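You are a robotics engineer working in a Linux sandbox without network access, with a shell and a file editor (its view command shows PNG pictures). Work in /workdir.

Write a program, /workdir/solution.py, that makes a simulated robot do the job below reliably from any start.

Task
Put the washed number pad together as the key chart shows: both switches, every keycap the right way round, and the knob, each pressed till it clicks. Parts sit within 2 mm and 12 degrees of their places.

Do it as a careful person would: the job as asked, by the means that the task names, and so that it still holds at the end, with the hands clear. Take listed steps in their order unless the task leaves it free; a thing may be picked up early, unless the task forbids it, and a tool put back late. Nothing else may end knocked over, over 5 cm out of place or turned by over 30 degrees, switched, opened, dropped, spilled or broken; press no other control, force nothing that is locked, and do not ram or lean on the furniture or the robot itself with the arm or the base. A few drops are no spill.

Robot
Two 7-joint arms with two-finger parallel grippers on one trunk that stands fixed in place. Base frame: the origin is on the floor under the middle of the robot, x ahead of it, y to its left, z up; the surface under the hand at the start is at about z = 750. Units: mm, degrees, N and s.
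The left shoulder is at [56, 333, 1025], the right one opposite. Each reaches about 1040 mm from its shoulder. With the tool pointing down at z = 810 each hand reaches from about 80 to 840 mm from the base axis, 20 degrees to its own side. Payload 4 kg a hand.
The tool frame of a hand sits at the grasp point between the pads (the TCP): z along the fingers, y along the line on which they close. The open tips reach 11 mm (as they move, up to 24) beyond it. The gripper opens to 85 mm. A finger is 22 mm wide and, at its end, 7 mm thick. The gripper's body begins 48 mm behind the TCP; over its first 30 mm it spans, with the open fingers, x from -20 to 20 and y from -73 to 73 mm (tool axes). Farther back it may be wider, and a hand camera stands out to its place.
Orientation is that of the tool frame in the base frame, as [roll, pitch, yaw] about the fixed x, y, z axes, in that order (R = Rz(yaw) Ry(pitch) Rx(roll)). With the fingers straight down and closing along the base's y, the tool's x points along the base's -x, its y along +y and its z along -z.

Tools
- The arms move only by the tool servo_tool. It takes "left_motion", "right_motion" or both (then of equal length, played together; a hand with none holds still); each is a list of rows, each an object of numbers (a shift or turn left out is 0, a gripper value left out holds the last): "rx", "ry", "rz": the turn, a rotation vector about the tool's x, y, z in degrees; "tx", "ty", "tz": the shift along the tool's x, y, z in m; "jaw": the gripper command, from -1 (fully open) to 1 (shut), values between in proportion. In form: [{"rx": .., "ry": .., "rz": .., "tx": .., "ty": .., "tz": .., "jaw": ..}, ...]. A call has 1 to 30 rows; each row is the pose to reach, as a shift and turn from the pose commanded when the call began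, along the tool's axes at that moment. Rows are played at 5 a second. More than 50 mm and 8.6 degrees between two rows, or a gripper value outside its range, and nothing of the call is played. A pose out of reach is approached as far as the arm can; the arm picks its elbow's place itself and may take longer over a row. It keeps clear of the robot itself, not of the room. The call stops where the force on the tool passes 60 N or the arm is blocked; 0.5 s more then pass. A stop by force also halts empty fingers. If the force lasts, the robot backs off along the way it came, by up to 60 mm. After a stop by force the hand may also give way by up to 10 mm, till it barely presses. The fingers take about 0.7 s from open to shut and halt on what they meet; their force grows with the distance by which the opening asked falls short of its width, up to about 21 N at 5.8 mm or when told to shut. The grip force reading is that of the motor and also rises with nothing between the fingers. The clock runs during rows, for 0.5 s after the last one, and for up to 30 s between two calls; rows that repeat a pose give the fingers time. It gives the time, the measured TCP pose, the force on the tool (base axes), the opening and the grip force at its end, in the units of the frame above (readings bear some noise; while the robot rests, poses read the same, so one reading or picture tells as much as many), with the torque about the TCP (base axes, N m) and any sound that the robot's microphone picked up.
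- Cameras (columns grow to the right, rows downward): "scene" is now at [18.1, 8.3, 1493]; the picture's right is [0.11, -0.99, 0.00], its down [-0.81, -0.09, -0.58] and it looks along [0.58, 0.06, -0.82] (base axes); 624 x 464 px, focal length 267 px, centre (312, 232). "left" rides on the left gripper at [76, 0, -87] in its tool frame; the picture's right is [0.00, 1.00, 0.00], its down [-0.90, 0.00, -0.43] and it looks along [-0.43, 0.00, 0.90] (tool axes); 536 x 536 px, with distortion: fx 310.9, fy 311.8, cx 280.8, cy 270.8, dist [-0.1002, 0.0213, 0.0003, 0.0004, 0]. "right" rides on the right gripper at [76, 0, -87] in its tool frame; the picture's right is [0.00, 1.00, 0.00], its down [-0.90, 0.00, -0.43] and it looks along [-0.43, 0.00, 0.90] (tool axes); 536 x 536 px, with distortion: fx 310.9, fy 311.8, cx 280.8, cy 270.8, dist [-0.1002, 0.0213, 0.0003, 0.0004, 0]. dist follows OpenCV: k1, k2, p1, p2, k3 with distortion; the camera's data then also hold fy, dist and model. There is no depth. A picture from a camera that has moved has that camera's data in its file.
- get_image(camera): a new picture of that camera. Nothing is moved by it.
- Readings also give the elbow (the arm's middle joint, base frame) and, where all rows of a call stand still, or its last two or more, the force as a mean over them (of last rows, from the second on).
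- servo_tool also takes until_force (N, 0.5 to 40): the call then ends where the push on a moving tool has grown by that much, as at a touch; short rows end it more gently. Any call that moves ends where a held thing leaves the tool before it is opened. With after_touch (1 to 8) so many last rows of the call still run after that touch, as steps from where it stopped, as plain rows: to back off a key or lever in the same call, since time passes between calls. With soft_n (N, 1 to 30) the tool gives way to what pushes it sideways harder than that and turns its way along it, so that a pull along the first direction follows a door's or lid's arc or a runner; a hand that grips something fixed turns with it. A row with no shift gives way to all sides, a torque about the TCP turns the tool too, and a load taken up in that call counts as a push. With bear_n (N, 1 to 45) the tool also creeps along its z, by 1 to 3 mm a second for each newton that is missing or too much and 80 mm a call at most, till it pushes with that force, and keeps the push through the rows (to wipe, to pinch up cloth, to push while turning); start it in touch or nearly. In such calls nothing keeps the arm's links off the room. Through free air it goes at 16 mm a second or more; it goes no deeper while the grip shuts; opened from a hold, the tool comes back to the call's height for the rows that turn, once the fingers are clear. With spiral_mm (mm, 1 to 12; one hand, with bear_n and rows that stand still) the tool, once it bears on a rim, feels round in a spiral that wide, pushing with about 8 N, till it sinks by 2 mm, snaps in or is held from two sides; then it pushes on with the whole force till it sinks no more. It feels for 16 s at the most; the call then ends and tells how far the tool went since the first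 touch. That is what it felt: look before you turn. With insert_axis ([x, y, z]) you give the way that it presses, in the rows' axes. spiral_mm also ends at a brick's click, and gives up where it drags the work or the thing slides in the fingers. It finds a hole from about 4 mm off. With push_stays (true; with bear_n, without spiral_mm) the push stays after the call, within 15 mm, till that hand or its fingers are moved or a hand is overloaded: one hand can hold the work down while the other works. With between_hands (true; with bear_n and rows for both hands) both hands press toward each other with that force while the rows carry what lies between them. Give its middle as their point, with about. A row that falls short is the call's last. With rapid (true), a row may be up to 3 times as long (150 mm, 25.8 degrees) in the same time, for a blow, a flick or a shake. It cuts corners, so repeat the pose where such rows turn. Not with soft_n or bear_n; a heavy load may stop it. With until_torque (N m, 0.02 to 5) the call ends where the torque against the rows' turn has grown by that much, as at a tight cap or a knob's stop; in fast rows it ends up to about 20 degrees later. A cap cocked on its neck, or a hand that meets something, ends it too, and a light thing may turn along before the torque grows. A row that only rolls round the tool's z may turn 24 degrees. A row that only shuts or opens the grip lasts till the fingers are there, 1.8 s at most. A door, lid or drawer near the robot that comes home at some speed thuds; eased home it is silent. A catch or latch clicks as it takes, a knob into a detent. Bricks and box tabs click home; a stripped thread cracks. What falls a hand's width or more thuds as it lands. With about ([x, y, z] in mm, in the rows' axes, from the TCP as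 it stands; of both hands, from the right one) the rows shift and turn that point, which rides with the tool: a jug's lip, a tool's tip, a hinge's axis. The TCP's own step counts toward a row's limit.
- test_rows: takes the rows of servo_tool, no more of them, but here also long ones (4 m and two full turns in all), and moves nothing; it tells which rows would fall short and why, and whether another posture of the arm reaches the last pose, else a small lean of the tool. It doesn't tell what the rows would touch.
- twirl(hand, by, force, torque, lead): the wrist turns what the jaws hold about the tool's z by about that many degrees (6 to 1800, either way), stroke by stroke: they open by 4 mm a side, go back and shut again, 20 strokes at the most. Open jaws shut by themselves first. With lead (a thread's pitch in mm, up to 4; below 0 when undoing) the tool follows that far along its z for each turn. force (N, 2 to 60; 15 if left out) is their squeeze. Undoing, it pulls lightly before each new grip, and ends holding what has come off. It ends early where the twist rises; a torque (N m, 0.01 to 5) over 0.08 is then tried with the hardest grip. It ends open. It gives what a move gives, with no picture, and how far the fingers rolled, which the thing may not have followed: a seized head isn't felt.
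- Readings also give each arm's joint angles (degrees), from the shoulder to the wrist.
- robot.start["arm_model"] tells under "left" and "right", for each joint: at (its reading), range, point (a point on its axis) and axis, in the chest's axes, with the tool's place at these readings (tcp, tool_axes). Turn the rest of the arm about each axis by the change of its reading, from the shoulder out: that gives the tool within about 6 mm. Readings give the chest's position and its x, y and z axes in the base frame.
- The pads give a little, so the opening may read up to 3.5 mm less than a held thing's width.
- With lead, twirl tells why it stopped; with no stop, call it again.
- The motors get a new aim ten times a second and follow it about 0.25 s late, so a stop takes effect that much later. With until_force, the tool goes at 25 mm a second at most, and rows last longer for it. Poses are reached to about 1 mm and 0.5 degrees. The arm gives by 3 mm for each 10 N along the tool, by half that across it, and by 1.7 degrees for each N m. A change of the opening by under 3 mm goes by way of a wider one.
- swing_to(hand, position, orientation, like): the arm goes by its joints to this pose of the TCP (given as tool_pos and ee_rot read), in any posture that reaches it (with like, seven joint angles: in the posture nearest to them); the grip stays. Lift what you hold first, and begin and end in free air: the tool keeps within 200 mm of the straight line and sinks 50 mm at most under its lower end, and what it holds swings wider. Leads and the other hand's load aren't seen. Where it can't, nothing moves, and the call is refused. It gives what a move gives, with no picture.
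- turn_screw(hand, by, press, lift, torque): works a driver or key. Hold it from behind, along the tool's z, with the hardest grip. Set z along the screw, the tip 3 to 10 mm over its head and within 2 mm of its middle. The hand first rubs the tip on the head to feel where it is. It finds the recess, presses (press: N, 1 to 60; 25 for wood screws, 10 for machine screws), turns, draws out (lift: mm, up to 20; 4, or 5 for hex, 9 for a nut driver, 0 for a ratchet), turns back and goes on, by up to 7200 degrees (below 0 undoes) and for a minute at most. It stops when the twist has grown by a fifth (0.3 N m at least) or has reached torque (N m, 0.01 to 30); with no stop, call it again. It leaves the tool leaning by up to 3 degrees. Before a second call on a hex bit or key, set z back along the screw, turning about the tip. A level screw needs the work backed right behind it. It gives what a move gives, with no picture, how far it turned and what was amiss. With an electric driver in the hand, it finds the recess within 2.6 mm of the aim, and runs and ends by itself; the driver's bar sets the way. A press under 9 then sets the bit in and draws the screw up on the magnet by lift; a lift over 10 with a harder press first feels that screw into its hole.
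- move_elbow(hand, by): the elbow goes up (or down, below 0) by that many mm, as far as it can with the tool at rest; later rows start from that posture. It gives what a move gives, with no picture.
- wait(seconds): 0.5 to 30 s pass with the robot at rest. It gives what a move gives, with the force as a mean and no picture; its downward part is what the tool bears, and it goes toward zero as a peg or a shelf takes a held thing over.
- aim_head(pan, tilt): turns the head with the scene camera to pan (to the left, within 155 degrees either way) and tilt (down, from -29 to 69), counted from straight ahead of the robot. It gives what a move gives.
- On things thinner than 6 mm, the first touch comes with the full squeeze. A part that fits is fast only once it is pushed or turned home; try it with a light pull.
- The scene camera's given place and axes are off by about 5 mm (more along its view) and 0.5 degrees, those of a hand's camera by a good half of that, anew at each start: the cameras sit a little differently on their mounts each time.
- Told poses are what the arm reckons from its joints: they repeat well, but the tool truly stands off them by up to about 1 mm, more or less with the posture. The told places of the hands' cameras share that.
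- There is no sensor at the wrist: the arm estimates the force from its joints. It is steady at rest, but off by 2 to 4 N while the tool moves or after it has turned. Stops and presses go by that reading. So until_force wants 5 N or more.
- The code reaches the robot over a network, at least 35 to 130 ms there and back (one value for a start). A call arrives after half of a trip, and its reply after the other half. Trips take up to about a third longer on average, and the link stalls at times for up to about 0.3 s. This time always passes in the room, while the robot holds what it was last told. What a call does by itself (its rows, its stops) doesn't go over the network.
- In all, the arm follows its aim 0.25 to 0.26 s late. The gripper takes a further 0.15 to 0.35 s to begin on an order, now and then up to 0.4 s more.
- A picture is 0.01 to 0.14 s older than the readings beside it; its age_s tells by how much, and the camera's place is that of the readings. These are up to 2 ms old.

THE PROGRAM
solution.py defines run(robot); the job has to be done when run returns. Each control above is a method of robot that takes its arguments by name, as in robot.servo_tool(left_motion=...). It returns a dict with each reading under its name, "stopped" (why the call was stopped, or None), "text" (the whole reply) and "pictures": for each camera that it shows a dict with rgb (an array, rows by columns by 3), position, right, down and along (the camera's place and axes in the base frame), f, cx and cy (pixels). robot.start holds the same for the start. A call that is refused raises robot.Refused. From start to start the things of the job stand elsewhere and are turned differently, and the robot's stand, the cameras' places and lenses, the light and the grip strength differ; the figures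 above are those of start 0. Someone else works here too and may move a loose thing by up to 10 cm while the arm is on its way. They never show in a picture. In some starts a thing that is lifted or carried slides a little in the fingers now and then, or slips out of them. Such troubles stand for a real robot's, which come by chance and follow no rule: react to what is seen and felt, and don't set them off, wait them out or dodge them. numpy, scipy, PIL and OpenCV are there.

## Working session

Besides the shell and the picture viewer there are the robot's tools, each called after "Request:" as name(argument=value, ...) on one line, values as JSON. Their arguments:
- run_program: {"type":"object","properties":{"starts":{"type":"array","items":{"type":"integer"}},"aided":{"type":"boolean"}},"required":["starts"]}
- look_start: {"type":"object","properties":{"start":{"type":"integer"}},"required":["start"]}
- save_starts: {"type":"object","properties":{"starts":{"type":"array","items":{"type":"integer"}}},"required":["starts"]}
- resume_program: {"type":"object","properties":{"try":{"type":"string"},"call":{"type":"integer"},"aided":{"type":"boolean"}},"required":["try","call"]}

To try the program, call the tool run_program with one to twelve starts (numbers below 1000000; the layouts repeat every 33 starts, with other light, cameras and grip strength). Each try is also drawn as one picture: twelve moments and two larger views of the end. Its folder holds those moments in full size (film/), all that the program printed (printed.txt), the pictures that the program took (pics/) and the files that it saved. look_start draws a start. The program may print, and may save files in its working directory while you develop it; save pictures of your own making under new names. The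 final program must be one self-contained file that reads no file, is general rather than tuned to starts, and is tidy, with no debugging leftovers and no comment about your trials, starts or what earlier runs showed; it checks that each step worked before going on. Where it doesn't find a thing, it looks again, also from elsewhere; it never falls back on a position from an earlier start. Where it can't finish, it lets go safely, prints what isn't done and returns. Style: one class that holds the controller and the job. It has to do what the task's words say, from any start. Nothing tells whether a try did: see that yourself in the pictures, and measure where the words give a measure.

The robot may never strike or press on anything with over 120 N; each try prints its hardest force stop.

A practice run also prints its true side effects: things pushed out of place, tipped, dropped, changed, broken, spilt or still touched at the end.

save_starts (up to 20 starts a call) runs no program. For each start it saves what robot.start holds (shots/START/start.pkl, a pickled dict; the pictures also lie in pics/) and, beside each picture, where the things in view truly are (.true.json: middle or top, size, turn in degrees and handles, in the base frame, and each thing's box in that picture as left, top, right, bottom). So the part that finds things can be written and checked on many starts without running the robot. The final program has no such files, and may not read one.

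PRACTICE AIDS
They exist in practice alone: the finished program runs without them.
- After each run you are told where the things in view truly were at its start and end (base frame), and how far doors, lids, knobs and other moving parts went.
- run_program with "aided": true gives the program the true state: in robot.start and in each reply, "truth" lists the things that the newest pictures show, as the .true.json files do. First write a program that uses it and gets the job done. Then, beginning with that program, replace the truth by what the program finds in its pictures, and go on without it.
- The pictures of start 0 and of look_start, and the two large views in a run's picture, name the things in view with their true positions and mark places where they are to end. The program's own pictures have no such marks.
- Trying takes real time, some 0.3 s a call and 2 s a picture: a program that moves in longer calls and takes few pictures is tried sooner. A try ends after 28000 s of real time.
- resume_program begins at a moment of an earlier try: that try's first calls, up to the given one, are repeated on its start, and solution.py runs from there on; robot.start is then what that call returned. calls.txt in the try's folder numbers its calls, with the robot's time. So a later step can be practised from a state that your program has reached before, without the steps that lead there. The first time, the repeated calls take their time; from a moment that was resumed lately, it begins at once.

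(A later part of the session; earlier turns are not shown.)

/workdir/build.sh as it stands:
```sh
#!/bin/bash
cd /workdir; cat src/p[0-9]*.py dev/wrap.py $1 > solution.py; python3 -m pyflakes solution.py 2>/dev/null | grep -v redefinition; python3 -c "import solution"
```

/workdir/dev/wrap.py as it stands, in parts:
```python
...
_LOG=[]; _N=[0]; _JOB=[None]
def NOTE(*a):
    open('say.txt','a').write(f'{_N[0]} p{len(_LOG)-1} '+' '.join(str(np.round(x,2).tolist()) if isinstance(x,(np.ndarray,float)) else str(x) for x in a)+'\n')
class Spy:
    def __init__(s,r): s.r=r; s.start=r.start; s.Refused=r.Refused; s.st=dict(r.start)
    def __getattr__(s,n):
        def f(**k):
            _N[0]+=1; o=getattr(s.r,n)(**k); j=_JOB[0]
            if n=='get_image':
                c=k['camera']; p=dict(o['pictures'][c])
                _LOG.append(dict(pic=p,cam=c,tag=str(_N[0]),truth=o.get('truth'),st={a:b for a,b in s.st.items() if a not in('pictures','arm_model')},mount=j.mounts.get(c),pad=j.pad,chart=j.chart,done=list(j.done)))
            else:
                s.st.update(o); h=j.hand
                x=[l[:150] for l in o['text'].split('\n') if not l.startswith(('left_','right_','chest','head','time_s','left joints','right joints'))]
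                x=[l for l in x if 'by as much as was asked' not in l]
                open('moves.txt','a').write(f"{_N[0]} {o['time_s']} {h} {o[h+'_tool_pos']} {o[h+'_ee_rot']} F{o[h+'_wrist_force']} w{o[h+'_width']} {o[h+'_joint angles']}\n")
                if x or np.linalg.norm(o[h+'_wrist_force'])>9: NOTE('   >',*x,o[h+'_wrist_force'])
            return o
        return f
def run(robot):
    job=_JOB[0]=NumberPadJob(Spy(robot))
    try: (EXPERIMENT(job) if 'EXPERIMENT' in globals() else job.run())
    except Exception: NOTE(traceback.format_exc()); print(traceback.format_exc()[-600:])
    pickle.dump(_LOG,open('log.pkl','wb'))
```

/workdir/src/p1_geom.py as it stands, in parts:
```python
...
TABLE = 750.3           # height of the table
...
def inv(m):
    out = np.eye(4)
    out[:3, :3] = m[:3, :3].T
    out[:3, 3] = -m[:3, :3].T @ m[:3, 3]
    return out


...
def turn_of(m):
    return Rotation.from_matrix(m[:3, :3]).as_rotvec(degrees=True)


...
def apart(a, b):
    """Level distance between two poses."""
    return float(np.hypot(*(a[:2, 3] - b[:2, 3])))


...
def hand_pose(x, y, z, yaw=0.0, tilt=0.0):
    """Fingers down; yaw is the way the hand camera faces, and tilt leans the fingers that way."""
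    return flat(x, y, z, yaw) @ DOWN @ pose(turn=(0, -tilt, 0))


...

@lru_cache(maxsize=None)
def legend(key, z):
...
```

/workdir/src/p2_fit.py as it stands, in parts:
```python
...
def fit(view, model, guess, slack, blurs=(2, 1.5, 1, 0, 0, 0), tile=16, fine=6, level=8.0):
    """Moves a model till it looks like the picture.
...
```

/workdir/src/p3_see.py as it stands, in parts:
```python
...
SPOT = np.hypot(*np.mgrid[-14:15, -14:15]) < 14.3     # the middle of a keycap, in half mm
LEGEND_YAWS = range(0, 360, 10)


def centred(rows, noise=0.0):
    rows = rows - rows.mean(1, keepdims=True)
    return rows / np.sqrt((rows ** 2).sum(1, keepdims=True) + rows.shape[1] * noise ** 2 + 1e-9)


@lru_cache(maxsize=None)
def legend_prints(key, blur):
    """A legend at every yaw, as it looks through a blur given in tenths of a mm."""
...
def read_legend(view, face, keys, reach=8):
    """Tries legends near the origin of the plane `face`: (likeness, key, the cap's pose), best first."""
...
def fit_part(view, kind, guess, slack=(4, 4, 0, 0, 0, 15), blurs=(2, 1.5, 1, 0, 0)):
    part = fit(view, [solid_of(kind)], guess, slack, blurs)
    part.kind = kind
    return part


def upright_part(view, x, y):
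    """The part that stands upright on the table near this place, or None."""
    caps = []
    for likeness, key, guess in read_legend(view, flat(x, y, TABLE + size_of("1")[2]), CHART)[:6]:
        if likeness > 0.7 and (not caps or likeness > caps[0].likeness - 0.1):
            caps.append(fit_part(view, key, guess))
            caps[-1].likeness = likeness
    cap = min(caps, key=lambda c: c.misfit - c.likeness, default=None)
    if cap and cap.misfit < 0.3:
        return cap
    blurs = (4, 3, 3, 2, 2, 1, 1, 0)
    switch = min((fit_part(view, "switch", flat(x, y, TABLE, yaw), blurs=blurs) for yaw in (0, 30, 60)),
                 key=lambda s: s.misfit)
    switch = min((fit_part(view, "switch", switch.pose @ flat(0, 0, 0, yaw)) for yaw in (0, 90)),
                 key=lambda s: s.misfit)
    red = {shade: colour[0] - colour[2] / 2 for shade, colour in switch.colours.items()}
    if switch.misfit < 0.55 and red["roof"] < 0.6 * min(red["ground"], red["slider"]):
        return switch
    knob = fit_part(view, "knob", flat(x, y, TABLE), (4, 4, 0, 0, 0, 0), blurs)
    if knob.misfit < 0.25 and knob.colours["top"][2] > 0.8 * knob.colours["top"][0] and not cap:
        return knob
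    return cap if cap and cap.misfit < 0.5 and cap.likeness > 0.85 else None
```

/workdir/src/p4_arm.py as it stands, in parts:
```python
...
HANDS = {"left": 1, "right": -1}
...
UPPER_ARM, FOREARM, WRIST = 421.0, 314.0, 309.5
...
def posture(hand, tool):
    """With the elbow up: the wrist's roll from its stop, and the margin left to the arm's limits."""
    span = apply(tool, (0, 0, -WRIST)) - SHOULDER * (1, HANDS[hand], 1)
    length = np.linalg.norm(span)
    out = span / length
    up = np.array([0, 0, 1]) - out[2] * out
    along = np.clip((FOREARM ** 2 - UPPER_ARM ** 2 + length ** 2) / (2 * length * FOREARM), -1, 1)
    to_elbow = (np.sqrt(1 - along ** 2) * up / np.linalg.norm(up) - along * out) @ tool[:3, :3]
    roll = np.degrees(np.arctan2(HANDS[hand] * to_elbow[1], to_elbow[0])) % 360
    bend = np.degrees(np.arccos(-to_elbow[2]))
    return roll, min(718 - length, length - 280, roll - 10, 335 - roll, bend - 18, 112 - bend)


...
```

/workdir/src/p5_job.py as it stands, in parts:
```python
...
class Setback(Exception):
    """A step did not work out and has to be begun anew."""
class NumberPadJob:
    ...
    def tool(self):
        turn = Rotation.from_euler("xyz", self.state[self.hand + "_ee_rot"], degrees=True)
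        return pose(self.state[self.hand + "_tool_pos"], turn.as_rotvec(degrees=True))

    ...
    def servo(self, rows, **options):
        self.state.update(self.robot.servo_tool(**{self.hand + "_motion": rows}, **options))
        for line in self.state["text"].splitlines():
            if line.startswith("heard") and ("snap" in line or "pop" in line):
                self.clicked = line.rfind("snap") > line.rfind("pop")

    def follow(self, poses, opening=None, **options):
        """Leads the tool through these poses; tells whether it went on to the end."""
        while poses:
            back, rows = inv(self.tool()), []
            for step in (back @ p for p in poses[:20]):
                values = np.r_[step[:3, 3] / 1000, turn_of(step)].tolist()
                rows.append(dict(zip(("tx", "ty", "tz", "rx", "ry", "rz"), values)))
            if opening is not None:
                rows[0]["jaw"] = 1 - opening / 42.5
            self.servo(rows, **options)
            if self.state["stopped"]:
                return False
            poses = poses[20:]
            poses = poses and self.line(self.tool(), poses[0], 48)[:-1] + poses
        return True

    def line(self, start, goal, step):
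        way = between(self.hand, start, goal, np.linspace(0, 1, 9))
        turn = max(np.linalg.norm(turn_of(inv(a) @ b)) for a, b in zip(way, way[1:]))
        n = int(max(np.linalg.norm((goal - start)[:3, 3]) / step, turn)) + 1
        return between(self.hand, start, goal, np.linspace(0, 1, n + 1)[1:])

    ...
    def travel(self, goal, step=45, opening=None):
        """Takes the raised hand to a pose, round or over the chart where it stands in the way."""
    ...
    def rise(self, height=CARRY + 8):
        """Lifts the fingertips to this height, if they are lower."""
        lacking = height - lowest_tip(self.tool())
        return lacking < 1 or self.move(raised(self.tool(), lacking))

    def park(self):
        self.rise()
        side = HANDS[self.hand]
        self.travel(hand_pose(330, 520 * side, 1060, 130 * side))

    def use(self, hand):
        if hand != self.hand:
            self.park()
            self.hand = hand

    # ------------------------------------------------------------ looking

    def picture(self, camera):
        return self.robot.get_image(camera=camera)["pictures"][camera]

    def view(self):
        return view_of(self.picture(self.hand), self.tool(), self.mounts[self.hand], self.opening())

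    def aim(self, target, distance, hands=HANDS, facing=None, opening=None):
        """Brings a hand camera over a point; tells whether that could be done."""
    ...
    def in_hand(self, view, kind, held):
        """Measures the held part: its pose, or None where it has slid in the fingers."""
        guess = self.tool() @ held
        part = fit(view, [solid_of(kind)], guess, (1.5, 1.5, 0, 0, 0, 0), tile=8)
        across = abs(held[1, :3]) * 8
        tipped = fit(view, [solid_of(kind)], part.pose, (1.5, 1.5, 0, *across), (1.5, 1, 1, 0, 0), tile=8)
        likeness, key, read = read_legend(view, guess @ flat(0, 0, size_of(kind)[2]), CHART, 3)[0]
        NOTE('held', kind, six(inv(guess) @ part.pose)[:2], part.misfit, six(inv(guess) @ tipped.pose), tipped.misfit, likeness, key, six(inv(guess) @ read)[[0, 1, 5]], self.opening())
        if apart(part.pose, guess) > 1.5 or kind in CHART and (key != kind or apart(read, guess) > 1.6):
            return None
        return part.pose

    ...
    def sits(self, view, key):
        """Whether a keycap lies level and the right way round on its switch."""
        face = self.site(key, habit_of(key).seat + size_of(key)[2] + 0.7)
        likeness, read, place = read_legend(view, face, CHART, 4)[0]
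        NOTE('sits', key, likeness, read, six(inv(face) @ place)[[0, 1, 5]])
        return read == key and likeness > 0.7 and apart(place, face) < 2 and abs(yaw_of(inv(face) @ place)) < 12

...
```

```bash
cd /workdir; ls runs/011_start0; du -sh runs/011_start0; wc -l runs/011_start0/*.txt; head -120 runs/011_start0/say.txt | cut -c1-230
```

```text
calls.txt
film
film.png
moves.txt
pics
printed.txt
say.txt
solution.py
82M	runs/011_start0
   27669 runs/011_start0/calls.txt
   27471 runs/011_start0/moves.txt
       0 runs/011_start0/printed.txt
   27339 runs/011_start0/say.txt
   82479 total
1 p-1    > left hand out of reach, approached as far as the arm can: row 8 (row 8: joint 6, 7 at its end (1 is at the shoulder); short by 6.0 mm and 6.0 degrees) [0.8, 0.7, -0.8]
2 p-1    > left hand out of reach, approached as far as the arm can: row 1 (row 1: joint 6, 7 at its end (1 is at the shoulder); short by 7.0 mm and 7.0 degrees) [1.6, 0.8, -0.9]
3 p-1    > left hand out of reach, approached as far as the arm can: row 1 (row 1: joint 6, 7 at its end (1 is at the shoulder); short by 7.0 mm and 7.0 degrees) [-0.1, 0.2, -0.1]
4 p-1    > left hand out of reach, approached as far as the arm can: row 1 (row 1: joint 6, 7 at its end (1 is at the shoulder); short by 7.0 mm and 7.0 degrees) [0.4, -0.7, -0.9]
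5 p-1    > left hand out of reach, approached as far as the arm can: row 1 (row 1: joint 6, 7 at its end (1 is at the shoulder); short by 7.0 mm and 7.0 degrees) [1.4, -0.1, 0.4]
6 p-1    > left hand out of reach, approached as far as the arm can: row 1 (row 1: joint 6, 7 at its end (1 is at the shoulder); short by 7.0 mm and 7.0 degrees) [1.2, -0.1, 1.0]
7 p-1    > left hand out of reach, approached as far as the arm can: row 1 (row 1: joint 6, 7 at its end (1 is at the shoulder); short by 7.0 mm and 7.0 degrees) [0.7, 0.6, 0.7]
8 p-1    > left hand out of reach, approached as far as the arm can: row 1 (row 1: joint 6, 7 at its end (1 is at the shoulder); short by 7.0 mm and 7.0 degrees) [-0.1, 1.1, -0.2]
9 p-1    > left hand out of reach, approached as far as the arm can: row 1 (row 1: joint 6, 7 at its end (1 is at the shoulder); short by 7.0 mm and 7.0 degrees) [-0.6, 0.4, -0.5]
10 p-1    > left hand out of reach, approached as far as the arm can: row 1 (row 1: joint 6, 7 at its end (1 is at the shoulder); short by 7.0 mm and 7.0 degrees) [0.5, 2.3, -0.2]
11 p-1    > left hand out of reach, approached as far as the arm can: row 1 (row 1: joint 6, 7 at its end (1 is at the shoulder); short by 7.0 mm and 7.0 degrees) [1.2, 0.6, -0.4]
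12 p-1    > left hand out of reach, approached as far as the arm can: row 1 (row 1: joint 6, 7 at its end (1 is at the shoulder); short by 7.0 mm and 7.0 degrees) [1.6, 0.4, 0.0]
13 p-1    > left hand out of reach, approached as far as the arm can: row 1 (row 1: joint 6, 7 at its end (1 is at the shoulder); short by 7.0 mm and 7.0 degrees) [2.2, 0.7, -0.5]
14 p-1    > left hand out of reach, approached as far as the arm can: row 1 (row 1: joint 6, 7 at its end (1 is at the shoulder); short by 7.0 mm and 7.0 degrees) [2.3, 0.5, 0.8]
15 p-1    > left hand out of reach, approached as far as the arm can: row 1 (row 1: joint 6, 7 at its end (1 is at the shoulder); short by 7.0 mm and 7.0 degrees) [0.9, 0.2, -0.2]
16 p-1    > left hand out of reach, approached as far as the arm can: row 1 (row 1: joint 6, 7 at its end (1 is at the shoulder); short by 7.0 mm and 7.0 degrees) [1.3, 0.2, -0.7]
17 p-1    > left hand out of reach, approached as far as the arm can: row 1 (row 1: joint 6, 7 at its end (1 is at the shoulder); short by 8.0 mm and 8.0 degrees) [1.6, 0.1, -0.6]
18 p-1    > left hand out of reach, approached as far as the arm can: row 1 (row 1: joint 6, 7 at its end (1 is at the shoulder); short by 8.0 mm and 8.0 degrees) [1.1, 0.4, -0.6]
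19 p-1    > left hand out of reach, approached as far as the arm can: row 1 (row 1: joint 6, 7 at its end (1 is at the shoulder); short by 8.0 mm and 8.0 degrees) [1.6, 0.2, -0.2]
20 p-1    > left hand out of reach, approached as far as the arm can: row 1 (row 1: joint 6, 7 at its end (1 is at the shoulder); short by 8.0 mm and 8.0 degrees) [0.8, 0.8, 0.0]
21 p-1    > left hand out of reach, approached as far as the arm can: row 1 (row 1: joint 6, 7 at its end (1 is at the shoulder); short by 8.0 mm and 8.0 degrees) [0.9, 0.4, 0.3]
22 p-1    > left hand out of reach, approached as far as the arm can: row 1 (row 1: joint 6, 7 at its end (1 is at the shoulder); short by 8.0 mm and 8.0 degrees) [0.2, 0.3, 0.1]
23 p-1    > left hand out of reach, approached as far as the arm can: row 1 (row 1: joint 6, 7 at its end (1 is at the shoulder); short by 8.0 mm and 8.0 degrees) [1.6, -0.5, 0.8]
24 p-1    > left hand out of reach, approached as far as the arm can: row 1 (row 1: joint 6, 7 at its end (1 is at the shoulder); short by 8.0 mm and 8.0 degrees) [1.7, 0.0, 1.3]
25 p-1    > left hand out of reach, approached as far as the arm can: row 1 (row 1: joint 6, 7 at its end (1 is at the shoulder); short by 8.0 mm and 8.0 degrees) [-0.1, -0.2, 1.0]
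26 p-1    > left hand out of reach, approached as far as the arm can: row 1 (row 1: joint 6, 7 at its end (1 is at the shoulder); short by 8.0 mm and 8.0 degrees) [1.0, 0.3, -0.1]
27 p-1    > left hand out of reach, approached as far as the arm can: row 1 (row 1: joint 6, 7 at its end (1 is at the shoulder); short by 8.0 mm and 7.0 degrees) [1.4, 0.2, 0.1]
28 p-1    > left hand out of reach, approached as far as the arm can: row 1 (row 1: joint 6, 7 at its end (1 is at the shoulder); short by 8.0 mm and 8.0 degrees) [1.5, -0.4, -1.3]
29 p-1    > left hand out of reach, approached as far as the arm can: row 1 (row 1: joint 6, 7 at its end (1 is at the shoulder); short by 8.0 mm and 7.0 degrees) [0.6, 1.2, -0.2]
30 p-1    > left hand out of reach, approached as far as the arm can: row 1 (row 1: joint 6, 7 at its end (1 is at the shoulder); short by 8.0 mm and 7.0 degrees) [1.3, 0.9, 1.0]
31 p-1    > left hand out of reach, approached as far as the arm can: row 1 (row 1: joint 6, 7 at its end (1 is at the shoulder); short by 8.0 mm and 7.0 degrees) [1.8, 1.1, 1.1]
32 p-1    > left hand out of reach, approached as far as the arm can: row 1 (row 1: joint 6, 7 at its end (1 is at the shoulder); short by 8.0 mm and 7.0 degrees) [1.1, 0.5, 0.6]
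33 p-1    > left hand out of reach, approached as far as the arm can: row 1 (row 1: joint 6, 7 at its end (1 is at the shoulder); short by 8.0 mm and 7.0 degrees) [1.6, 0.6, 0.5]
34 p-1    > left hand out of reach, approached as far as the arm can: row 1 (row 1: joint 6, 7 at its end (1 is at the shoulder); short by 8.0 mm and 7.0 degrees) [0.4, 1.6, 0.4]
35 p-1    > left hand out of reach, approached as far as the arm can: row 1 (row 1: joint 6, 7 at its end (1 is at the shoulder); short by 8.0 mm and 7.0 degrees) [1.0, 2.1, 0.9]
36 p-1    > left hand out of reach, approached as far as the arm can: row 1 (row 1: joint 6, 7 at its end (1 is at the shoulder); short by 8.0 mm and 7.0 degrees) [1.5, 1.1, 0.5]
37 p-1    > left hand out of reach, approached as far as the arm can: row 1 (row 1: joint 6, 7 at its end (1 is at the shoulder); short by 8.0 mm and 7.0 degrees) [2.2, 1.3, -0.5]
38 p-1    > left hand out of reach, approached as far as the arm can: row 1 (row 1: joint 6, 7 at its end (1 is at the shoulder); short by 8.0 mm and 7.0 degrees) [2.0, 0.8, 0.7]
39 p-1    > left hand out of reach, approached as far as the arm can: row 1 (row 1: joint 6, 7 at its end (1 is at the shoulder); short by 8.0 mm and 7.0 degrees) [1.3, 0.5, 0.3]
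40 p-1    > left hand out of reach, approached as far as the arm can: row 1 (row 1: joint 6, 7 at its end (1 is at the shoulder); short by 8.0 mm and 7.0 degrees) [1.1, 0.4, 0.7]
41 p-1    > left hand out of reach, approached as far as the arm can: row 1 (row 1: joint 6, 7 at its end (1 is at the shoulder); short by 8.0 mm and 7.0 degrees) [1.7, 1.4, 0.0]
42 p-1    > left hand out of reach, approached as far as the arm can: row 1 (row 1: joint 6, 7 at its end (1 is at the shoulder); short by 8.0 mm and 8.0 degrees) [1.5, 1.3, 0.5]
43 p-1    > left hand out of reach, approached as far as the arm can: row 1 (row 1: joint 6, 7 at its end (1 is at the shoulder); short by 8.0 mm and 8.0 degrees) [0.9, 0.9, 0.5]
48 p0    > left hand out of reach, approached as far as the arm can: row 1 (row 1: joint 6, 7 at its end (1 is at the shoulder); short by 7.0 mm and 7.0 degrees) [0.0, 1.8, -0.3]
50 p1    > left hand out of reach, approached as far as the arm can: row 1 (row 1: joint 6, 7 at its end (1 is at the shoulder); short by 18.0 mm and 7.0 degrees [1.7, 0.5, -1.2]
52 p2    > left hand out of reach, approached as far as the arm can: row 1 (row 1: joint 6, 7 at its end (1 is at the shoulder); short by 22.0 mm and 7.0 degrees [1.5, 0.9, 0.9]
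54 p3    > left hand out of reach, approached as far as the arm can: row 1 (row 1: joint 6, 7 at its end (1 is at the shoulder); short by 16.0 mm and 7.0 degrees [0.1, 0.9, 0.1]
55 p4 mount left [77.18, 0.68, -90.45] 0.28 4
56 p4    > left hand out of reach, approached as far as the arm can: row 1 (row 1: joint 6, 7 at its end (1 is at the shoulder); short by 9.0 mm and 8.0 degrees) [0.3, 0.9, 0.4]
57 p4    > left hand out of reach, approached as far as the arm can: row 1 (row 1: joint 6, 7 at its end (1 is at the shoulder); short by 9.0 mm and 8.0 degrees) [0.1, 1.9, 0.4]
65 p8 mount right [76.39, 0.47, -86.56] 0.21 4
65 p8 pad [585.47, 45.4, 767.6, 0.0, -0.0, -87.35] 0.07 1.0
65 p8 loose [('Num', 629.0, 228.0, 150), ('-', 596.0, 181.0, -81), ('/', 648.0, 168.0, -57), ('3', 567.0, 252.0, -166), ('5', 587.0, -58.0, -78), ('switch', 642.0, -42.0, 108), (None, 785.0, 146.0, 0), (None, 769.0, 203.0, 0), (No
68 p9 grip switch right [536.03, -84.61, 781.6, 0.0, 0.0, 1.5] True 6.5 0.17
73 p9 shut [0.63, -0.18, -0.2, 0.0, -0.0, -0.3] 11.8
76 p10 held switch [0.01, -0.27] 0.26 [0.13, 0.1, 0.0, 3.61, 0.0, -0.0] 0.32 0.55 - [-0.5, -2.5, 180.0] 11.8
76 p10 pad [584.91, 45.75, 766.16, 0.0, 0.0, -87.44] 0.1 0.88
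80 p10 in [0.15, 0.36, -1.46, -0.2, -0.2, 0.14]
80 p10 release [0.15, 0.36, -1.46, -0.2, -0.2, 0.14] 11.8
86 p10    > heard: snap [-1.9, -1.9, 3.6]
86 p10 pressed [-0.16, -0.84, 0.66, 0.1, 0.1, 0.0] True
90 p11 grip switch right [642.04, -41.38, 781.6, 0.0, 0.0, -71.06] True 6.61 0.15
95 p11 shut [0.53, -0.39, 0.3, -0.2, -0.1, 0.14] 12.6
98 p12 held switch [-0.07, 0.03] 0.03 [-0.12, 0.04, -0.0, 0.0, 0.48, -0.0] 0.03 0.49 - [-2.0, 0.0, 90.0] 12.6
98 p12 pad [585.13, 45.84, 766.42, -0.0, 0.0, -87.37] 0.1 0.96
102 p12 in [0.14, -0.02, -2.43, 0.1, 0.3, 0.27]
102 p12 release [0.14, -0.02, -2.43, 0.1, 0.3, 0.27] 12.6
108 p12    > heard: snap [-0.7, -0.4, 1.8]
108 p12 pressed [-0.5, -0.03, 1.02, 0.0, 0.2, -0.0] True
112 p13 grip 6 right [457.89, 168.48, 778.6, -0.0, -0.0, -165.03] True 5.22 0.04
117 p13 shut [-0.35, 0.19, -0.2, -0.2, 0.1, -0.33] 16.3
120 p14 held 6 [0.63, 0.1] 0.32 [1.92, 0.11, 0.0, -0.0, -7.17, 0.0] 0.44 0.82 6 [0.5, 0.0, 0.0] 16.3
120 p14 pad [585.01, 46.03, 766.2, -0.0, 0.0, -87.53] 0.13 0.84
123 p14 release [0.24, 0.17, 12.7, 0.0, 0.1, -0.17] 16.3
125 p15 sits 6 0.82 6 [1.0, 0.5, 0.0]
130 p15    > heard: snap [0.6, 0.4, -2.2]
130 p15 pressed [0.72, 0.5, 0.3, 0.3, -0.0, -0.0] True
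133 p16 grip 4 right [419.91, 195.72, 778.6, 0.0, 0.0, -82.15] True 5.22 0.11
138 p16 shut [0.16, 0.12, 0.2, -0.1, 0.1, -0.05] 16.3
141 p17 held 4 [-0.13, 0.17] 0.1 [0.72, 0.2, 0.0, -0.0, -4.29, 0.0] 0.27 0.79 4 [0.0, 0.0, 0.0] 16.3
141 p17 pad [584.77, 46.22, 766.58, -0.0, 0.0, -87.37] 0.24 0.54
144 p17 release [0.42, 0.13, 13.42, 0.1, 0.1, -0.03] 16.3
146 p18 sits 4 0.75 4 [0.5, 0.0, 0.0]
151 p18    > heard: snap [-0.4, -0.4, 2.4]
151 p18 pressed [0.29, 0.64, 0.78, 0.1, -0.1, -0.0] True
154 p19 grip 2 right [498.42, 167.19, 778.6, 0.0, 0.0, -37.61] True 5.23 0.06
159 p19 shut [0.18, 0.37, 0.0, 0.1, -0.0, -0.01] 16.3
162 p20 held 2 [0.06, 0.2] 0.14 [0.09, -0.71, 0.0, -5.24, 0.0, -0.0] 0.26 0.58 2 [0.0, 0.0, 0.0] 16.3
162 p20 pad [585.09, 45.9, 766.49, -0.0, 0.0, -87.21] 0.11 0.9
165 p20 release [0.47, 0.19, 13.81, 0.4, -0.3, -0.09] 16.3
167 p21 sits 2 0.74 2 [0.0, -1.0, 0.0]
172 p21    > heard: snap [0.1, -0.8, 1.9]
172 p21 pressed [0.3, -0.42, 0.69, 0.2, -0.0, -0.0] True
175 p22 grip 7 right [419.85, 133.87, 778.6, 0.0, 0.0, -76.88] True 5.27 0.12
180 p22 shut [-0.08, 0.03, -0.4, -0.3, 0.2, 0.12] 15.9
183 p23 held 7 [-0.22, 0.07] 0.08 [0.3, 0.09, 0.0, -0.0, -2.82, 0.0] 0.15 0.75 7 [0.0, 0.0, 0.0] 15.9
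183 p23 pad [585.05, 46.11, 766.15, -0.0, 0.0, -87.27] 0.12 0.53
186 p23 release [-0.28, 0.29, 12.55, -0.1, -0.1, 0.17] 15.9
188 p24 sits 7 0.71 7 [1.0, 0.0, 0.0]
193 p24    > heard: snap [0.0, -0.4, 0.1]
193 p24 pressed [-0.12, 1.16, 0.25, -0.2, 0.1, 0.0] True
197 p25 grip * right [435.58, -22.88, 778.6, 0.0, 0.0, 115.32] True 5.55 0.05
202 p25 shut [-0.07, -0.5, -0.1, 0.2, -0.4, 0.12] 16.3
206 p26 held * [0.77, -0.03] 0.29 [1.26, -0.04, 0.0, 0.0, -4.33, -0.0] 0.24 0.88 * [0.5, 0.0, 0.0] 16.3
206 p26 pad [584.99, 45.97, 766.43, -0.0, 0.0, -87.3] 0.07 0.86
209 p26 release [0.58, 0.42, 14.48, -0.3, -0.2, 0.3] 16.3
211 p27 sits * 0.84 * [0.5, 0.0, 0.0]
216 p27    > heard: snap [-1.2, -0.7, 2.2]
216 p27 pressed [0.62, 0.53, 0.33, -0.3, 0.0, -0.1] True
220 p28 grip 9 right [485.66, -39.6, 778.6, 0.0, 0.0, 99.13] True 5.33 0.12
225 p28 shut [-0.29, -0.08, -0.1, -0.1, 0.0, -0.07] 15.9
228 p29 held 9 [0.12, -0.25] 0.09 [0.1, -0.63, 0.0, -1.86, 0.0, -0.0] 0.16 0.54 9 [0.0, -0.5, 0.0] 15.9
228 p29 pad [585.08, 45.78, 766.66, -0.0, 0.0, -87.24] 0.09 0.72
231 p29 release [-0.23, -0.38, 13.64, -0.1, -0.0, 0.14] 15.9
233 p30 sits 9 0.75 9 [0.0, -0.5, 0.0]
238 p30    > heard: snap [-1.0, 0.0, 0.4]
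238 p30 pressed [0.02, -0.13, 0.86, -0.0, 0.5, 0.0] True
241 p31 grip 0 right [438.92, 62.55, 778.6, -0.0, -0.0, -151.54] True 5.54 0.08
246 p31 shut [0.32, 0.0, 0.1, 0.1, -0.1, 0.06] 16.3
249 p32 held 0 [-0.09, -0.11] 0.46 [-0.14, -0.16, 0.0, 0.0, 0.17, 0.0] 0.44 0.75 0 [0.0, 0.0, 0.0] 16.3
```

```bash
cd /workdir && grep -v "out of reach" runs/011_start0/say.txt | sed -n '72,140p' | grep -v -E " (pad|shut|pressed) " | cut -c1-170; head -3 runs/011_start0/moves.txt; sed -n '44,62p' runs/011_start0/moves.txt;  grep loose runs/011_start0/say.txt | head -1; ls runs/011_start0/pics | wc -l
```

```text
252 p32 release [0.71, -0.64, 13.12, -0.4, 0.1, 0.04] 16.3
254 p33 sits 0 0.77 0 [-1.0, -0.0, 0.0]
259 p33    > heard: snap [-1.6, -0.6, 2.0]
263 p34 grip 1 right [425.51, -70.93, 778.6, 0.0, 0.0, -40.95] True 5.82 0.05
271 p35 held 1 [-0.35, 0.03] 0.12 [-0.34, -0.29, 0.0, -1.51, -0.0, -0.0] 0.17 0.49 * [3.0, -3.0, 0.0] 16.3
278 p36 grip 1 right [550.41, 150.1, 778.6, -0.0, -0.0, -177.22] True 5.41 0.03
286 p37 held 1 [-0.01, -0.07] 0.12 [-0.01, -0.36, 0.0, -1.54, -0.0, -0.0] 0.14 0.58 1 [0.0, -0.5, 0.0] 16.3
289 p37 release [0.48, -0.28, 12.77, 0.0, -0.0, 0.53] 16.3
291 p38 sits 1 0.71 1 [-0.5, -0.5, 0.0]
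296 p38    > heard: snap [-0.2, 0.1, 0.7]
299 p39 grip Enter right [472.85, -254.71, 778.6, 0.0, 0.0, -29.45] True 6.23 0.09
307 p40 held Enter [-0.11, -0.2] 0.15 [-0.11, -0.21, 0.0, 0.01, -0.0, -0.0] 0.15 0.83 Enter [0.0, 0.0, 0.0] 16.3
310 p40 release [0.46, 0.13, 12.68, -0.4, 0.1, 0.34] 16.3
312 p41 sits Enter 0.85 Enter [-0.5, -0.5, 0.0]
317 p41    > heard: snap [1.2, 0.2, 0.7]
321 p42 SETBACK not where it was seen
335 p43 SETBACK not where it was seen
525 p44 SETBACK not where it was seen
534 p48 SETBACK not where it was seen
537 p49 SETBACK not where it was seen
546 p53 SETBACK not where it was seen
555 p57 SETBACK not where it was seen
564 p61 SETBACK not where it was seen
573 p65 SETBACK not where it was seen
582 p69 SETBACK not where it was seen
591 p73 SETBACK not where it was seen
600 p77 SETBACK not where it was seen
609 p81 SETBACK not where it was seen
618 p85 SETBACK not where it was seen
627 p89 SETBACK not where it was seen
636 p93 SETBACK not where it was seen
645 p97 SETBACK not where it was seen
654 p101 SETBACK not where it was seen
663 p105 SETBACK not where it was seen
672 p109 SETBACK not where it was seen
681 p113 SETBACK not where it was seen
690 p117 SETBACK not where it was seen
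699 p121 SETBACK not where it was seen
708 p125 SETBACK not where it was seen
717 p129 SETBACK not where it was seen
726 p133 SETBACK not where it was seen
735 p137 SETBACK not where it was seen
744 p141 SETBACK not where it was seen
753 p145 SETBACK not where it was seen
762 p149 SETBACK not where it was seen
765 p150 SETBACK not where it was seen
768 p151 SETBACK not where it was seen
828 p180 SETBACK no free way for the arm
831 p180    > stops so far: 2, the hardest at 60 N stopped in row 5 (right hand): the force on the tool passed its limit at 60 N (the readings are from after the stop); t
832 p180    > stops so far: 2, the hardest at 60 N [1.2, 2.1, -0.2]
864 p195    > stops so far: 2, the hardest at 60 N [0.6, 0.6, 0.3]
866 p196    > stops so far: 2, the hardest at 60 N [3.4, 0.9, 0.5]
867 p197 SETBACK not found
868 p197    > stops so far: 2, the hardest at 60 N [2.4, 1.0, 0.0]
1 2.2 left [404.2, 380.2, 1070.0] [179.7, 0.2, 122.7] F[0.8, 0.7, -0.8] w85.1 [-51.3, 61.6, -125.3, 95.3, 54.4, 117.4, 175.2]
2 3.0 left [403.6, 380.1, 1069.7] [179.7, 0.0, 122.3] F[1.6, 0.8, -0.9] w85.1 [-51.2, 61.6, -125.3, 95.4, 54.3, 117.4, 175.4]
3 3.8 left [403.0, 378.5, 1068.7] [179.7, 0.0, 122.3] F[-0.1, 0.2, -0.1] w85.1 [-51.2, 61.6, -125.3, 95.7, 54.2, 117.2, 175.2]
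44 41.0 right [329.9, -520.4, 1060.6] [179.9, -0.2, 49.9] F[0.0, 0.9, -4.2] w85.1 [-3.5, 2.8, 34.2, 101.4, -1.9, 76.1, 88.0]
45 42.2 right [329.7, -520.1, 1060.3] [179.8, -0.2, 50.0] F[-0.6, 0.2, -3.6] w85.1 [-3.5, 2.8, 34.1, 101.5, -1.8, 76.1, 88.0]
47 45.7 right [329.7, -520.1, 1059.3] [-179.7, 0.1, 50.0] F[-1.3, 0.6, -3.7] w85.1 [-3.5, 3.3, 34.1, 101.2, -1.8, 76.4, 88.1]
48 46.5 left [370.6, 361.2, 1045.8] [176.0, 1.2, 108.4] F[0.0, 1.8, -0.3] w85.1 [-49.5, 65.7, -132.9, 107.2, 53.8, 117.3, 175.6]
50 47.5 left [371.6, 360.1, 1045.3] [176.0, 1.1, 108.4] F[1.7, 0.5, -1.2] w85.1 [-49.3, 65.7, -132.7, 107.2, 53.9, 117.2, 175.6]
52 48.5 left [372.2, 356.8, 1044.1] [175.6, 1.4, 107.4] F[1.5, 0.9, 0.9] w85.1 [-48.9, 65.8, -132.9, 107.7, 54.2, 116.9, 175.9]
54 49.4 left [372.0, 353.8, 1042.9] [175.4, 1.1, 106.5] F[0.1, 0.9, 0.1] w85.1 [-47.8, 66.2, -133.3, 108.0, 54.3, 117.5, 175.4]
56 50.4 left [372.0, 353.8, 1042.9] [175.4, 1.1, 106.6] F[0.3, 0.9, 0.4] w85.1 [-47.8, 66.2, -133.3, 108.0, 54.3, 117.5, 175.4]
57 51.2 left [370.8, 352.9, 1042.1] [175.4, 1.1, 106.1] F[0.1, 1.9, 0.4] w85.1 [-47.7, 66.3, -133.4, 108.3, 54.2, 117.4, 175.5]
58 54.1 right [432.0, -199.7, 973.7] [179.9, -10.0, 0.1] F[-0.3, -0.9, -3.6] w85.1 [48.5, 10.5, 31.0, 111.5, -2.8, 50.0, -16.6]
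60 56.0 right [612.3, -180.5, 975.4] [180.0, -10.0, 0.1] F[-1.7, -0.7, -2.4] w85.1 [32.3, 33.3, 27.1, 77.5, -14.3, 62.9, -4.8]
62 58.0 right [582.0, 20.3, 974.3] [179.9, -10.0, 0.1] F[-1.4, -1.1, -3.7] w85.1 [49.4, 42.4, 27.4, 61.0, -13.8, 71.4, -26.3]
64 59.8 right [431.5, -10.0, 974.5] [180.0, -10.1, 0.1] F[-0.6, -1.4, -2.5] w85.1 [66.2, 24.6, 30.8, 92.6, -7.1, 58.1, -35.2]
66 73.3 right [522.0, -75.2, 846.4] [179.5, 1.2, 157.3] F[-1.2, 0.8, -2.2] w28.9 [21.0, 41.2, -13.6, 86.7, 12.1, 52.4, 118.7]
67 74.8 right [535.8, -85.4, 826.8] [-180.0, -0.1, -179.2] F[0.5, -0.1, -0.5] w28.9 [16.2, 45.2, -19.0, 84.4, 16.6, 53.3, 140.9]
69 76.8 right [535.3, -84.5, 797.2] [180.0, 0.0, -178.7] F[-0.9, -0.6, 0.7] w24.4 [16.6, 47.7, -18.4, 85.7, 17.9, 49.5, 140.3]
70 77.7 right [536.2, -84.1, 788.2] [180.0, -0.1, -178.2] F[-0.2, 0.1, 1.3] w24.4 [16.6, 48.6, -18.3, 85.8, 18.3, 48.6, 140.4]
71 78.5 right [536.2, -85.0, 785.0] [-180.0, 0.0, -178.8] F[0.2, 1.2, -0.1] w24.4 [16.6, 48.8, -18.1, 86.1, 18.3, 48.0, 139.9]
72 79.3 right [535.4, -84.8, 781.8] [-180.0, 0.1, -178.2] F[1.6, -0.5, -0.8] w24.4 [16.7, 49.1, -18.2, 86.4, 18.6, 47.5, 140.2]
65 p8 loose [('Num', 629.0, 228.0, 150), ('-', 596.0, 181.0, -81), ('/', 648.0, 168.0, -57), ('3', 567.0, 252.0, -166), ('5', 587.0, -58.0, -78), ('switch', 642.0, -42.0, 108), (None, 785.0, 146.0, 0), (None, 769.0, 203.0, 0), (None, 686.0, 169.0, 0), (None, 694.0, 102.0, 0), (None, 689.0, 124.0, 0), (None, 687.0, 200.0, 0), (None, 692.0, 254.0, 0), ('0', 439.0, 62.0, 28), ('*', 436.0, -22.0, 116), ('6', 458.0, 168.0, -165), ('2', 499.0, 166.0, 52), ('4', 421.0, 195.0, -83), ('7', 420.0, 134.0, -77), ('9', 486.0, -39.0, -170), ('1', 425.0, -71.0, 49), ('switch', 535.0, -85.0, 91), (None, 766.0, -402.0, 0), (None, 727.0, 48.0, 0), ('Enter', 472.0, -255.0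, 61), ('+', 430.0, -166.0, 18), ('knob', 519.0, 344.0, 0), ('8', 495.0, 293.0, 86), ('.', 463.0, 334.0, -69), (None, 687.0, 456.0, 0), ('9', 691.0, 390.0, -12), ('3', 686.0, 285.0, -23), ('5', 690.0, 332.0, -19), ('5', 687.0, 294.0, -23), ('5', 691.0, 359.0, -15)]
402
```

```bash
cd /workdir && grep -E "^(82[5-9]|83[0-3]) " runs/011_start0/moves.txt; ls runs/011_start0/pics | head -12; cat runs/011_start0/pics/$(ls runs/011_start0/pics | grep json | sed -n 12p) | tr -d '\n ' ; echo; head -3 runs/011_start0/calls.txt | cut -c1-200; ls runs/011_start0/film
```

```text
826 769.1 left [343.1, 219.1, 845.9] [168.2, -17.8, 50.3] F[1.1, 0.1, -1.2] w84.7 [-5.9, 82.9, -113.7, 142.3, 76.5, 117.6, 175.0]
828 770.1 left [341.4, 221.1, 847.0] [168.1, -17.8, 49.8] F[2.3, 1.2, -0.3] w84.7 [-6.1, 82.6, -114.2, 142.8, 75.9, 117.4, 175.1]
829 771.4 right [330.1, -519.5, 1061.6] [-179.8, 0.2, 49.9] F[1.5, 2.2, -1.2] w10.0 [-14.4, 3.0, 22.1, 100.7, -0.9, 76.6, 86.5]
830 775.1 right [334.8, 83.5, 961.8] [178.4, -15.9, 36.7] F[1.0, 0.9, 0.7] w85.1 [46.0, 22.6, -21.0, 98.8, 22.5, 48.6, -41.5]
831 776.9 right [407.3, 180.6, 949.0] [-179.0, -16.5, 49.5] F[0.6, 3.1, -0.6] w85.1 [41.7, 37.6, -25.6, 77.6, 22.1, 52.7, -21.9]
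832 781.0 right [327.8, -519.8, 1060.5] [-179.9, -0.1, 49.7] F[1.2, 2.1, -0.2] w85.1 [-32.0, 3.1, 3.8, 100.7, -0.3, 76.4, 85.6]
833 781.8 left [345.4, 232.9, 838.4] [167.8, -13.8, 53.8] F[0.7, 0.5, 0.0] w84.7 [-11.2, 86.5, -116.9, 142.9, 77.2, 118.0, 176.4]
000_left.json
000_left.png
000_right.json
000_right.png
000_scene.json
000_scene.png
053_scene.json
053_scene.png
056_left.json
056_left.png
059_left.json
059_left.png
{"position":[492.2,-10.5,1073.3],"right":[0.0011,-1.0,0.0007],"down":[-0.9646,-0.0009,0.264],"along":[-0.264,-0.0009,-0.9646],"f":310.9,"cx":280.8,"cy":270.8,"fy":311.8,"dist":[-0.1002,0.0213,0.0003,0.0004,0],"model":"radial","age_s":0.119}
1 2.2 s servo_tool
2 3.0 s servo_tool
3 3.8 s servo_tool
00_0s.png
01_240s.png
02_879s.png
03_2466s.png
04_3722s.png
05_5613s.png
06_7639s.png
07_9379s.png
08_11518s.png
09_15671s.png
10_19241s.png
11_22772s.png
```

```bash
cd /workdir && rm -rf runs/011_start0/pics && cat > dev/ed.py <<'EOF'
def sub(f,a,b,n=1):
    p='/workdir/src/'+[x for x in __import__('os').listdir('/workdir/src') if x.startswith(f)][0]; s=open(p).read()
    assert s.count(a)==n,(s.count(a),a); open(p,'w').write(s.replace(a,b))
def span(f,a,b,new):
    p='/workdir/src/'+[x for x in __import__('os').listdir('/workdir/src') if x.startswith(f)][0]; s=open(p).read()
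    assert s.count(a)==1,(s.count(a),a); i=s.index(a); j=s.index(b,i+1) if b else len(s); open(p,'w').write(s[:i]+new+s[j:])
EOF
cd dev && python3 - <<'EOF'
from ed import *
span('p5','    def follow(','    def line(','''    def follow(self, poses, opening=None, **options):
        """Leads the tool through these poses; tells whether it got to the last one."""
        start = self.tool()
        for first in range(0, len(poses), 20):
            part, rows = poses[first:first + 20], []
            for step in (inv(start) @ p for p in part):
                values = np.r_[step[:3, 3] / 1000, turn_of(step)].tolist()
                rows.append(dict(zip(("tx", "ty", "tz", "rx", "ry", "rz"), values)))
            if opening is not None:
                rows[0]["jaw"] = 1 - opening / 42.5
            self.servo(rows, **options)
            start = part[-1]
            short = inv(start) @ self.tool()
            if self.state["stopped"] or np.linalg.norm(short[:3, 3]) > 8 or np.linalg.norm(turn_of(short)) > 4:
                return False
        return True

''')
span('p5','    def park(','    def use(','''    def park(self):
        """Takes the hand up and aside, and brings the arm into its home posture."""
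        side = HANDS[self.hand]
        home = hand_pose(400, 560 * side, 1060, 170 * side)
        self.rise()
        if self.tool()[2, 3] < 1040:
            try:
                self.travel(home)
            except Setback:
                self.rise(TABLE + 150)
        like = np.array([-34 * side, 14, 0, 88, 0, 78, 44])
        if apart(self.tool(), home) > 20 or abs(like - self.state[self.hand + "_joint angles"]).max() > 45:
            angles = Rotation.from_matrix(home[:3, :3]).as_euler("xyz", degrees=True)
            self.state.update(self.robot.swing_to(hand=self.hand, position=home[:3, 3].tolist(),
                                                  orientation=angles.tolist(), like=like.tolist()))
        if apart(self.tool(), home) > 20:
            raise Setback("the arm does not get out of the way")

''')
sub('p4','''    to_elbow = (np.sqrt(1 - along ** 2) * up / np.linalg.norm(up) - along * out) @ tool[:3, :3]
''','''    to_elbow = np.sqrt(1 - along ** 2) * up / np.linalg.norm(up) - along * out
    elbow_out = (span + FOREARM * to_elbow)[:2] @ span[:2] / np.linalg.norm(span[:2])
    to_elbow = to_elbow @ tool[:3, :3]
''')
sub('p4','length - 280,','elbow_out - 30,')
span('p3','def centred(','@lru_cache','''def centred(rows, noise=0.0):
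    """Takes smooth shading out of rows of SPOT's pixels, and scales them to length one."""
    rows = rows - rows @ SHADING @ SHADING.T
    return rows / np.sqrt((rows ** 2).sum(1, keepdims=True) + rows.shape[1] * noise ** 2 + 1e-9)


''')
sub('p3','LEGEND_YAWS = ','''SHADING = np.linalg.qr(np.array([np.prod((np.argwhere(SPOT) - 14.0) ** powers, 1) for powers in
                                 ((0, 0), (1, 0), (0, 1), (2, 0), (1, 1), (0, 2))]).T)[0].astype(np.float32)
LEGEND_YAWS = ''')
sub('p3','''        if likeness > 0.7 and (not caps or likeness > caps[0].likeness - 0.1):
            caps.append(fit_part(view, key, guess))
            caps[-1].likeness = likeness
''','''        if likeness > 0.65 and (not caps or likeness > caps[0].likeness - 0.1):
            caps.append(fit_part(view, key, guess))
            caps[-1].likeness = likeness
    caps = [cap for cap in caps if cap.colours["top"][2] > 0.6 * cap.colours["top"][0]]
''')
sub('p3',', 4.0)',', 2.5)')
sub('p5','likeness > 0.7 and apart(place','likeness > 0.55 and apart(place')
sub('p5','''        guess = self.tool() @ held
        part = fit(''','''        guess = self.tool() @ held
        KEEP(kind=kind, guess=guess, held=held)
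        part = fit(''')
sub('p5','''        likeness, read, place = read_legend(view, face''','''        KEEP(kind=key, face=face)
        likeness, read, place = read_legend(view, face''')
s=open('wrap.py').read()
s=s.replace("class Spy:","def KEEP(**k): _LOG[-1].update(k)\nimport time as _t\n_T0=_t.time()\nclass Spy:")
s=s.replace("            _N[0]+=1; o=","            if _N[0]>1100 or len(_LOG)>220 or _t.time()-_T0>1800: raise RuntimeError('practice cap')\n            _N[0]+=1; o=")
s=s.replace("if 'by as much as was asked' not in l]","if 'by as much as was asked' not in l and not l.startswith('stops so far')]")
s=s.replace("    pickle.dump(","    NOTE('wall',_t.time()-_T0)\n    pickle.dump(")
open('wrap.py','w').write(s)
EOF
cd .. && ./build.sh
```

```text
(no output)
```

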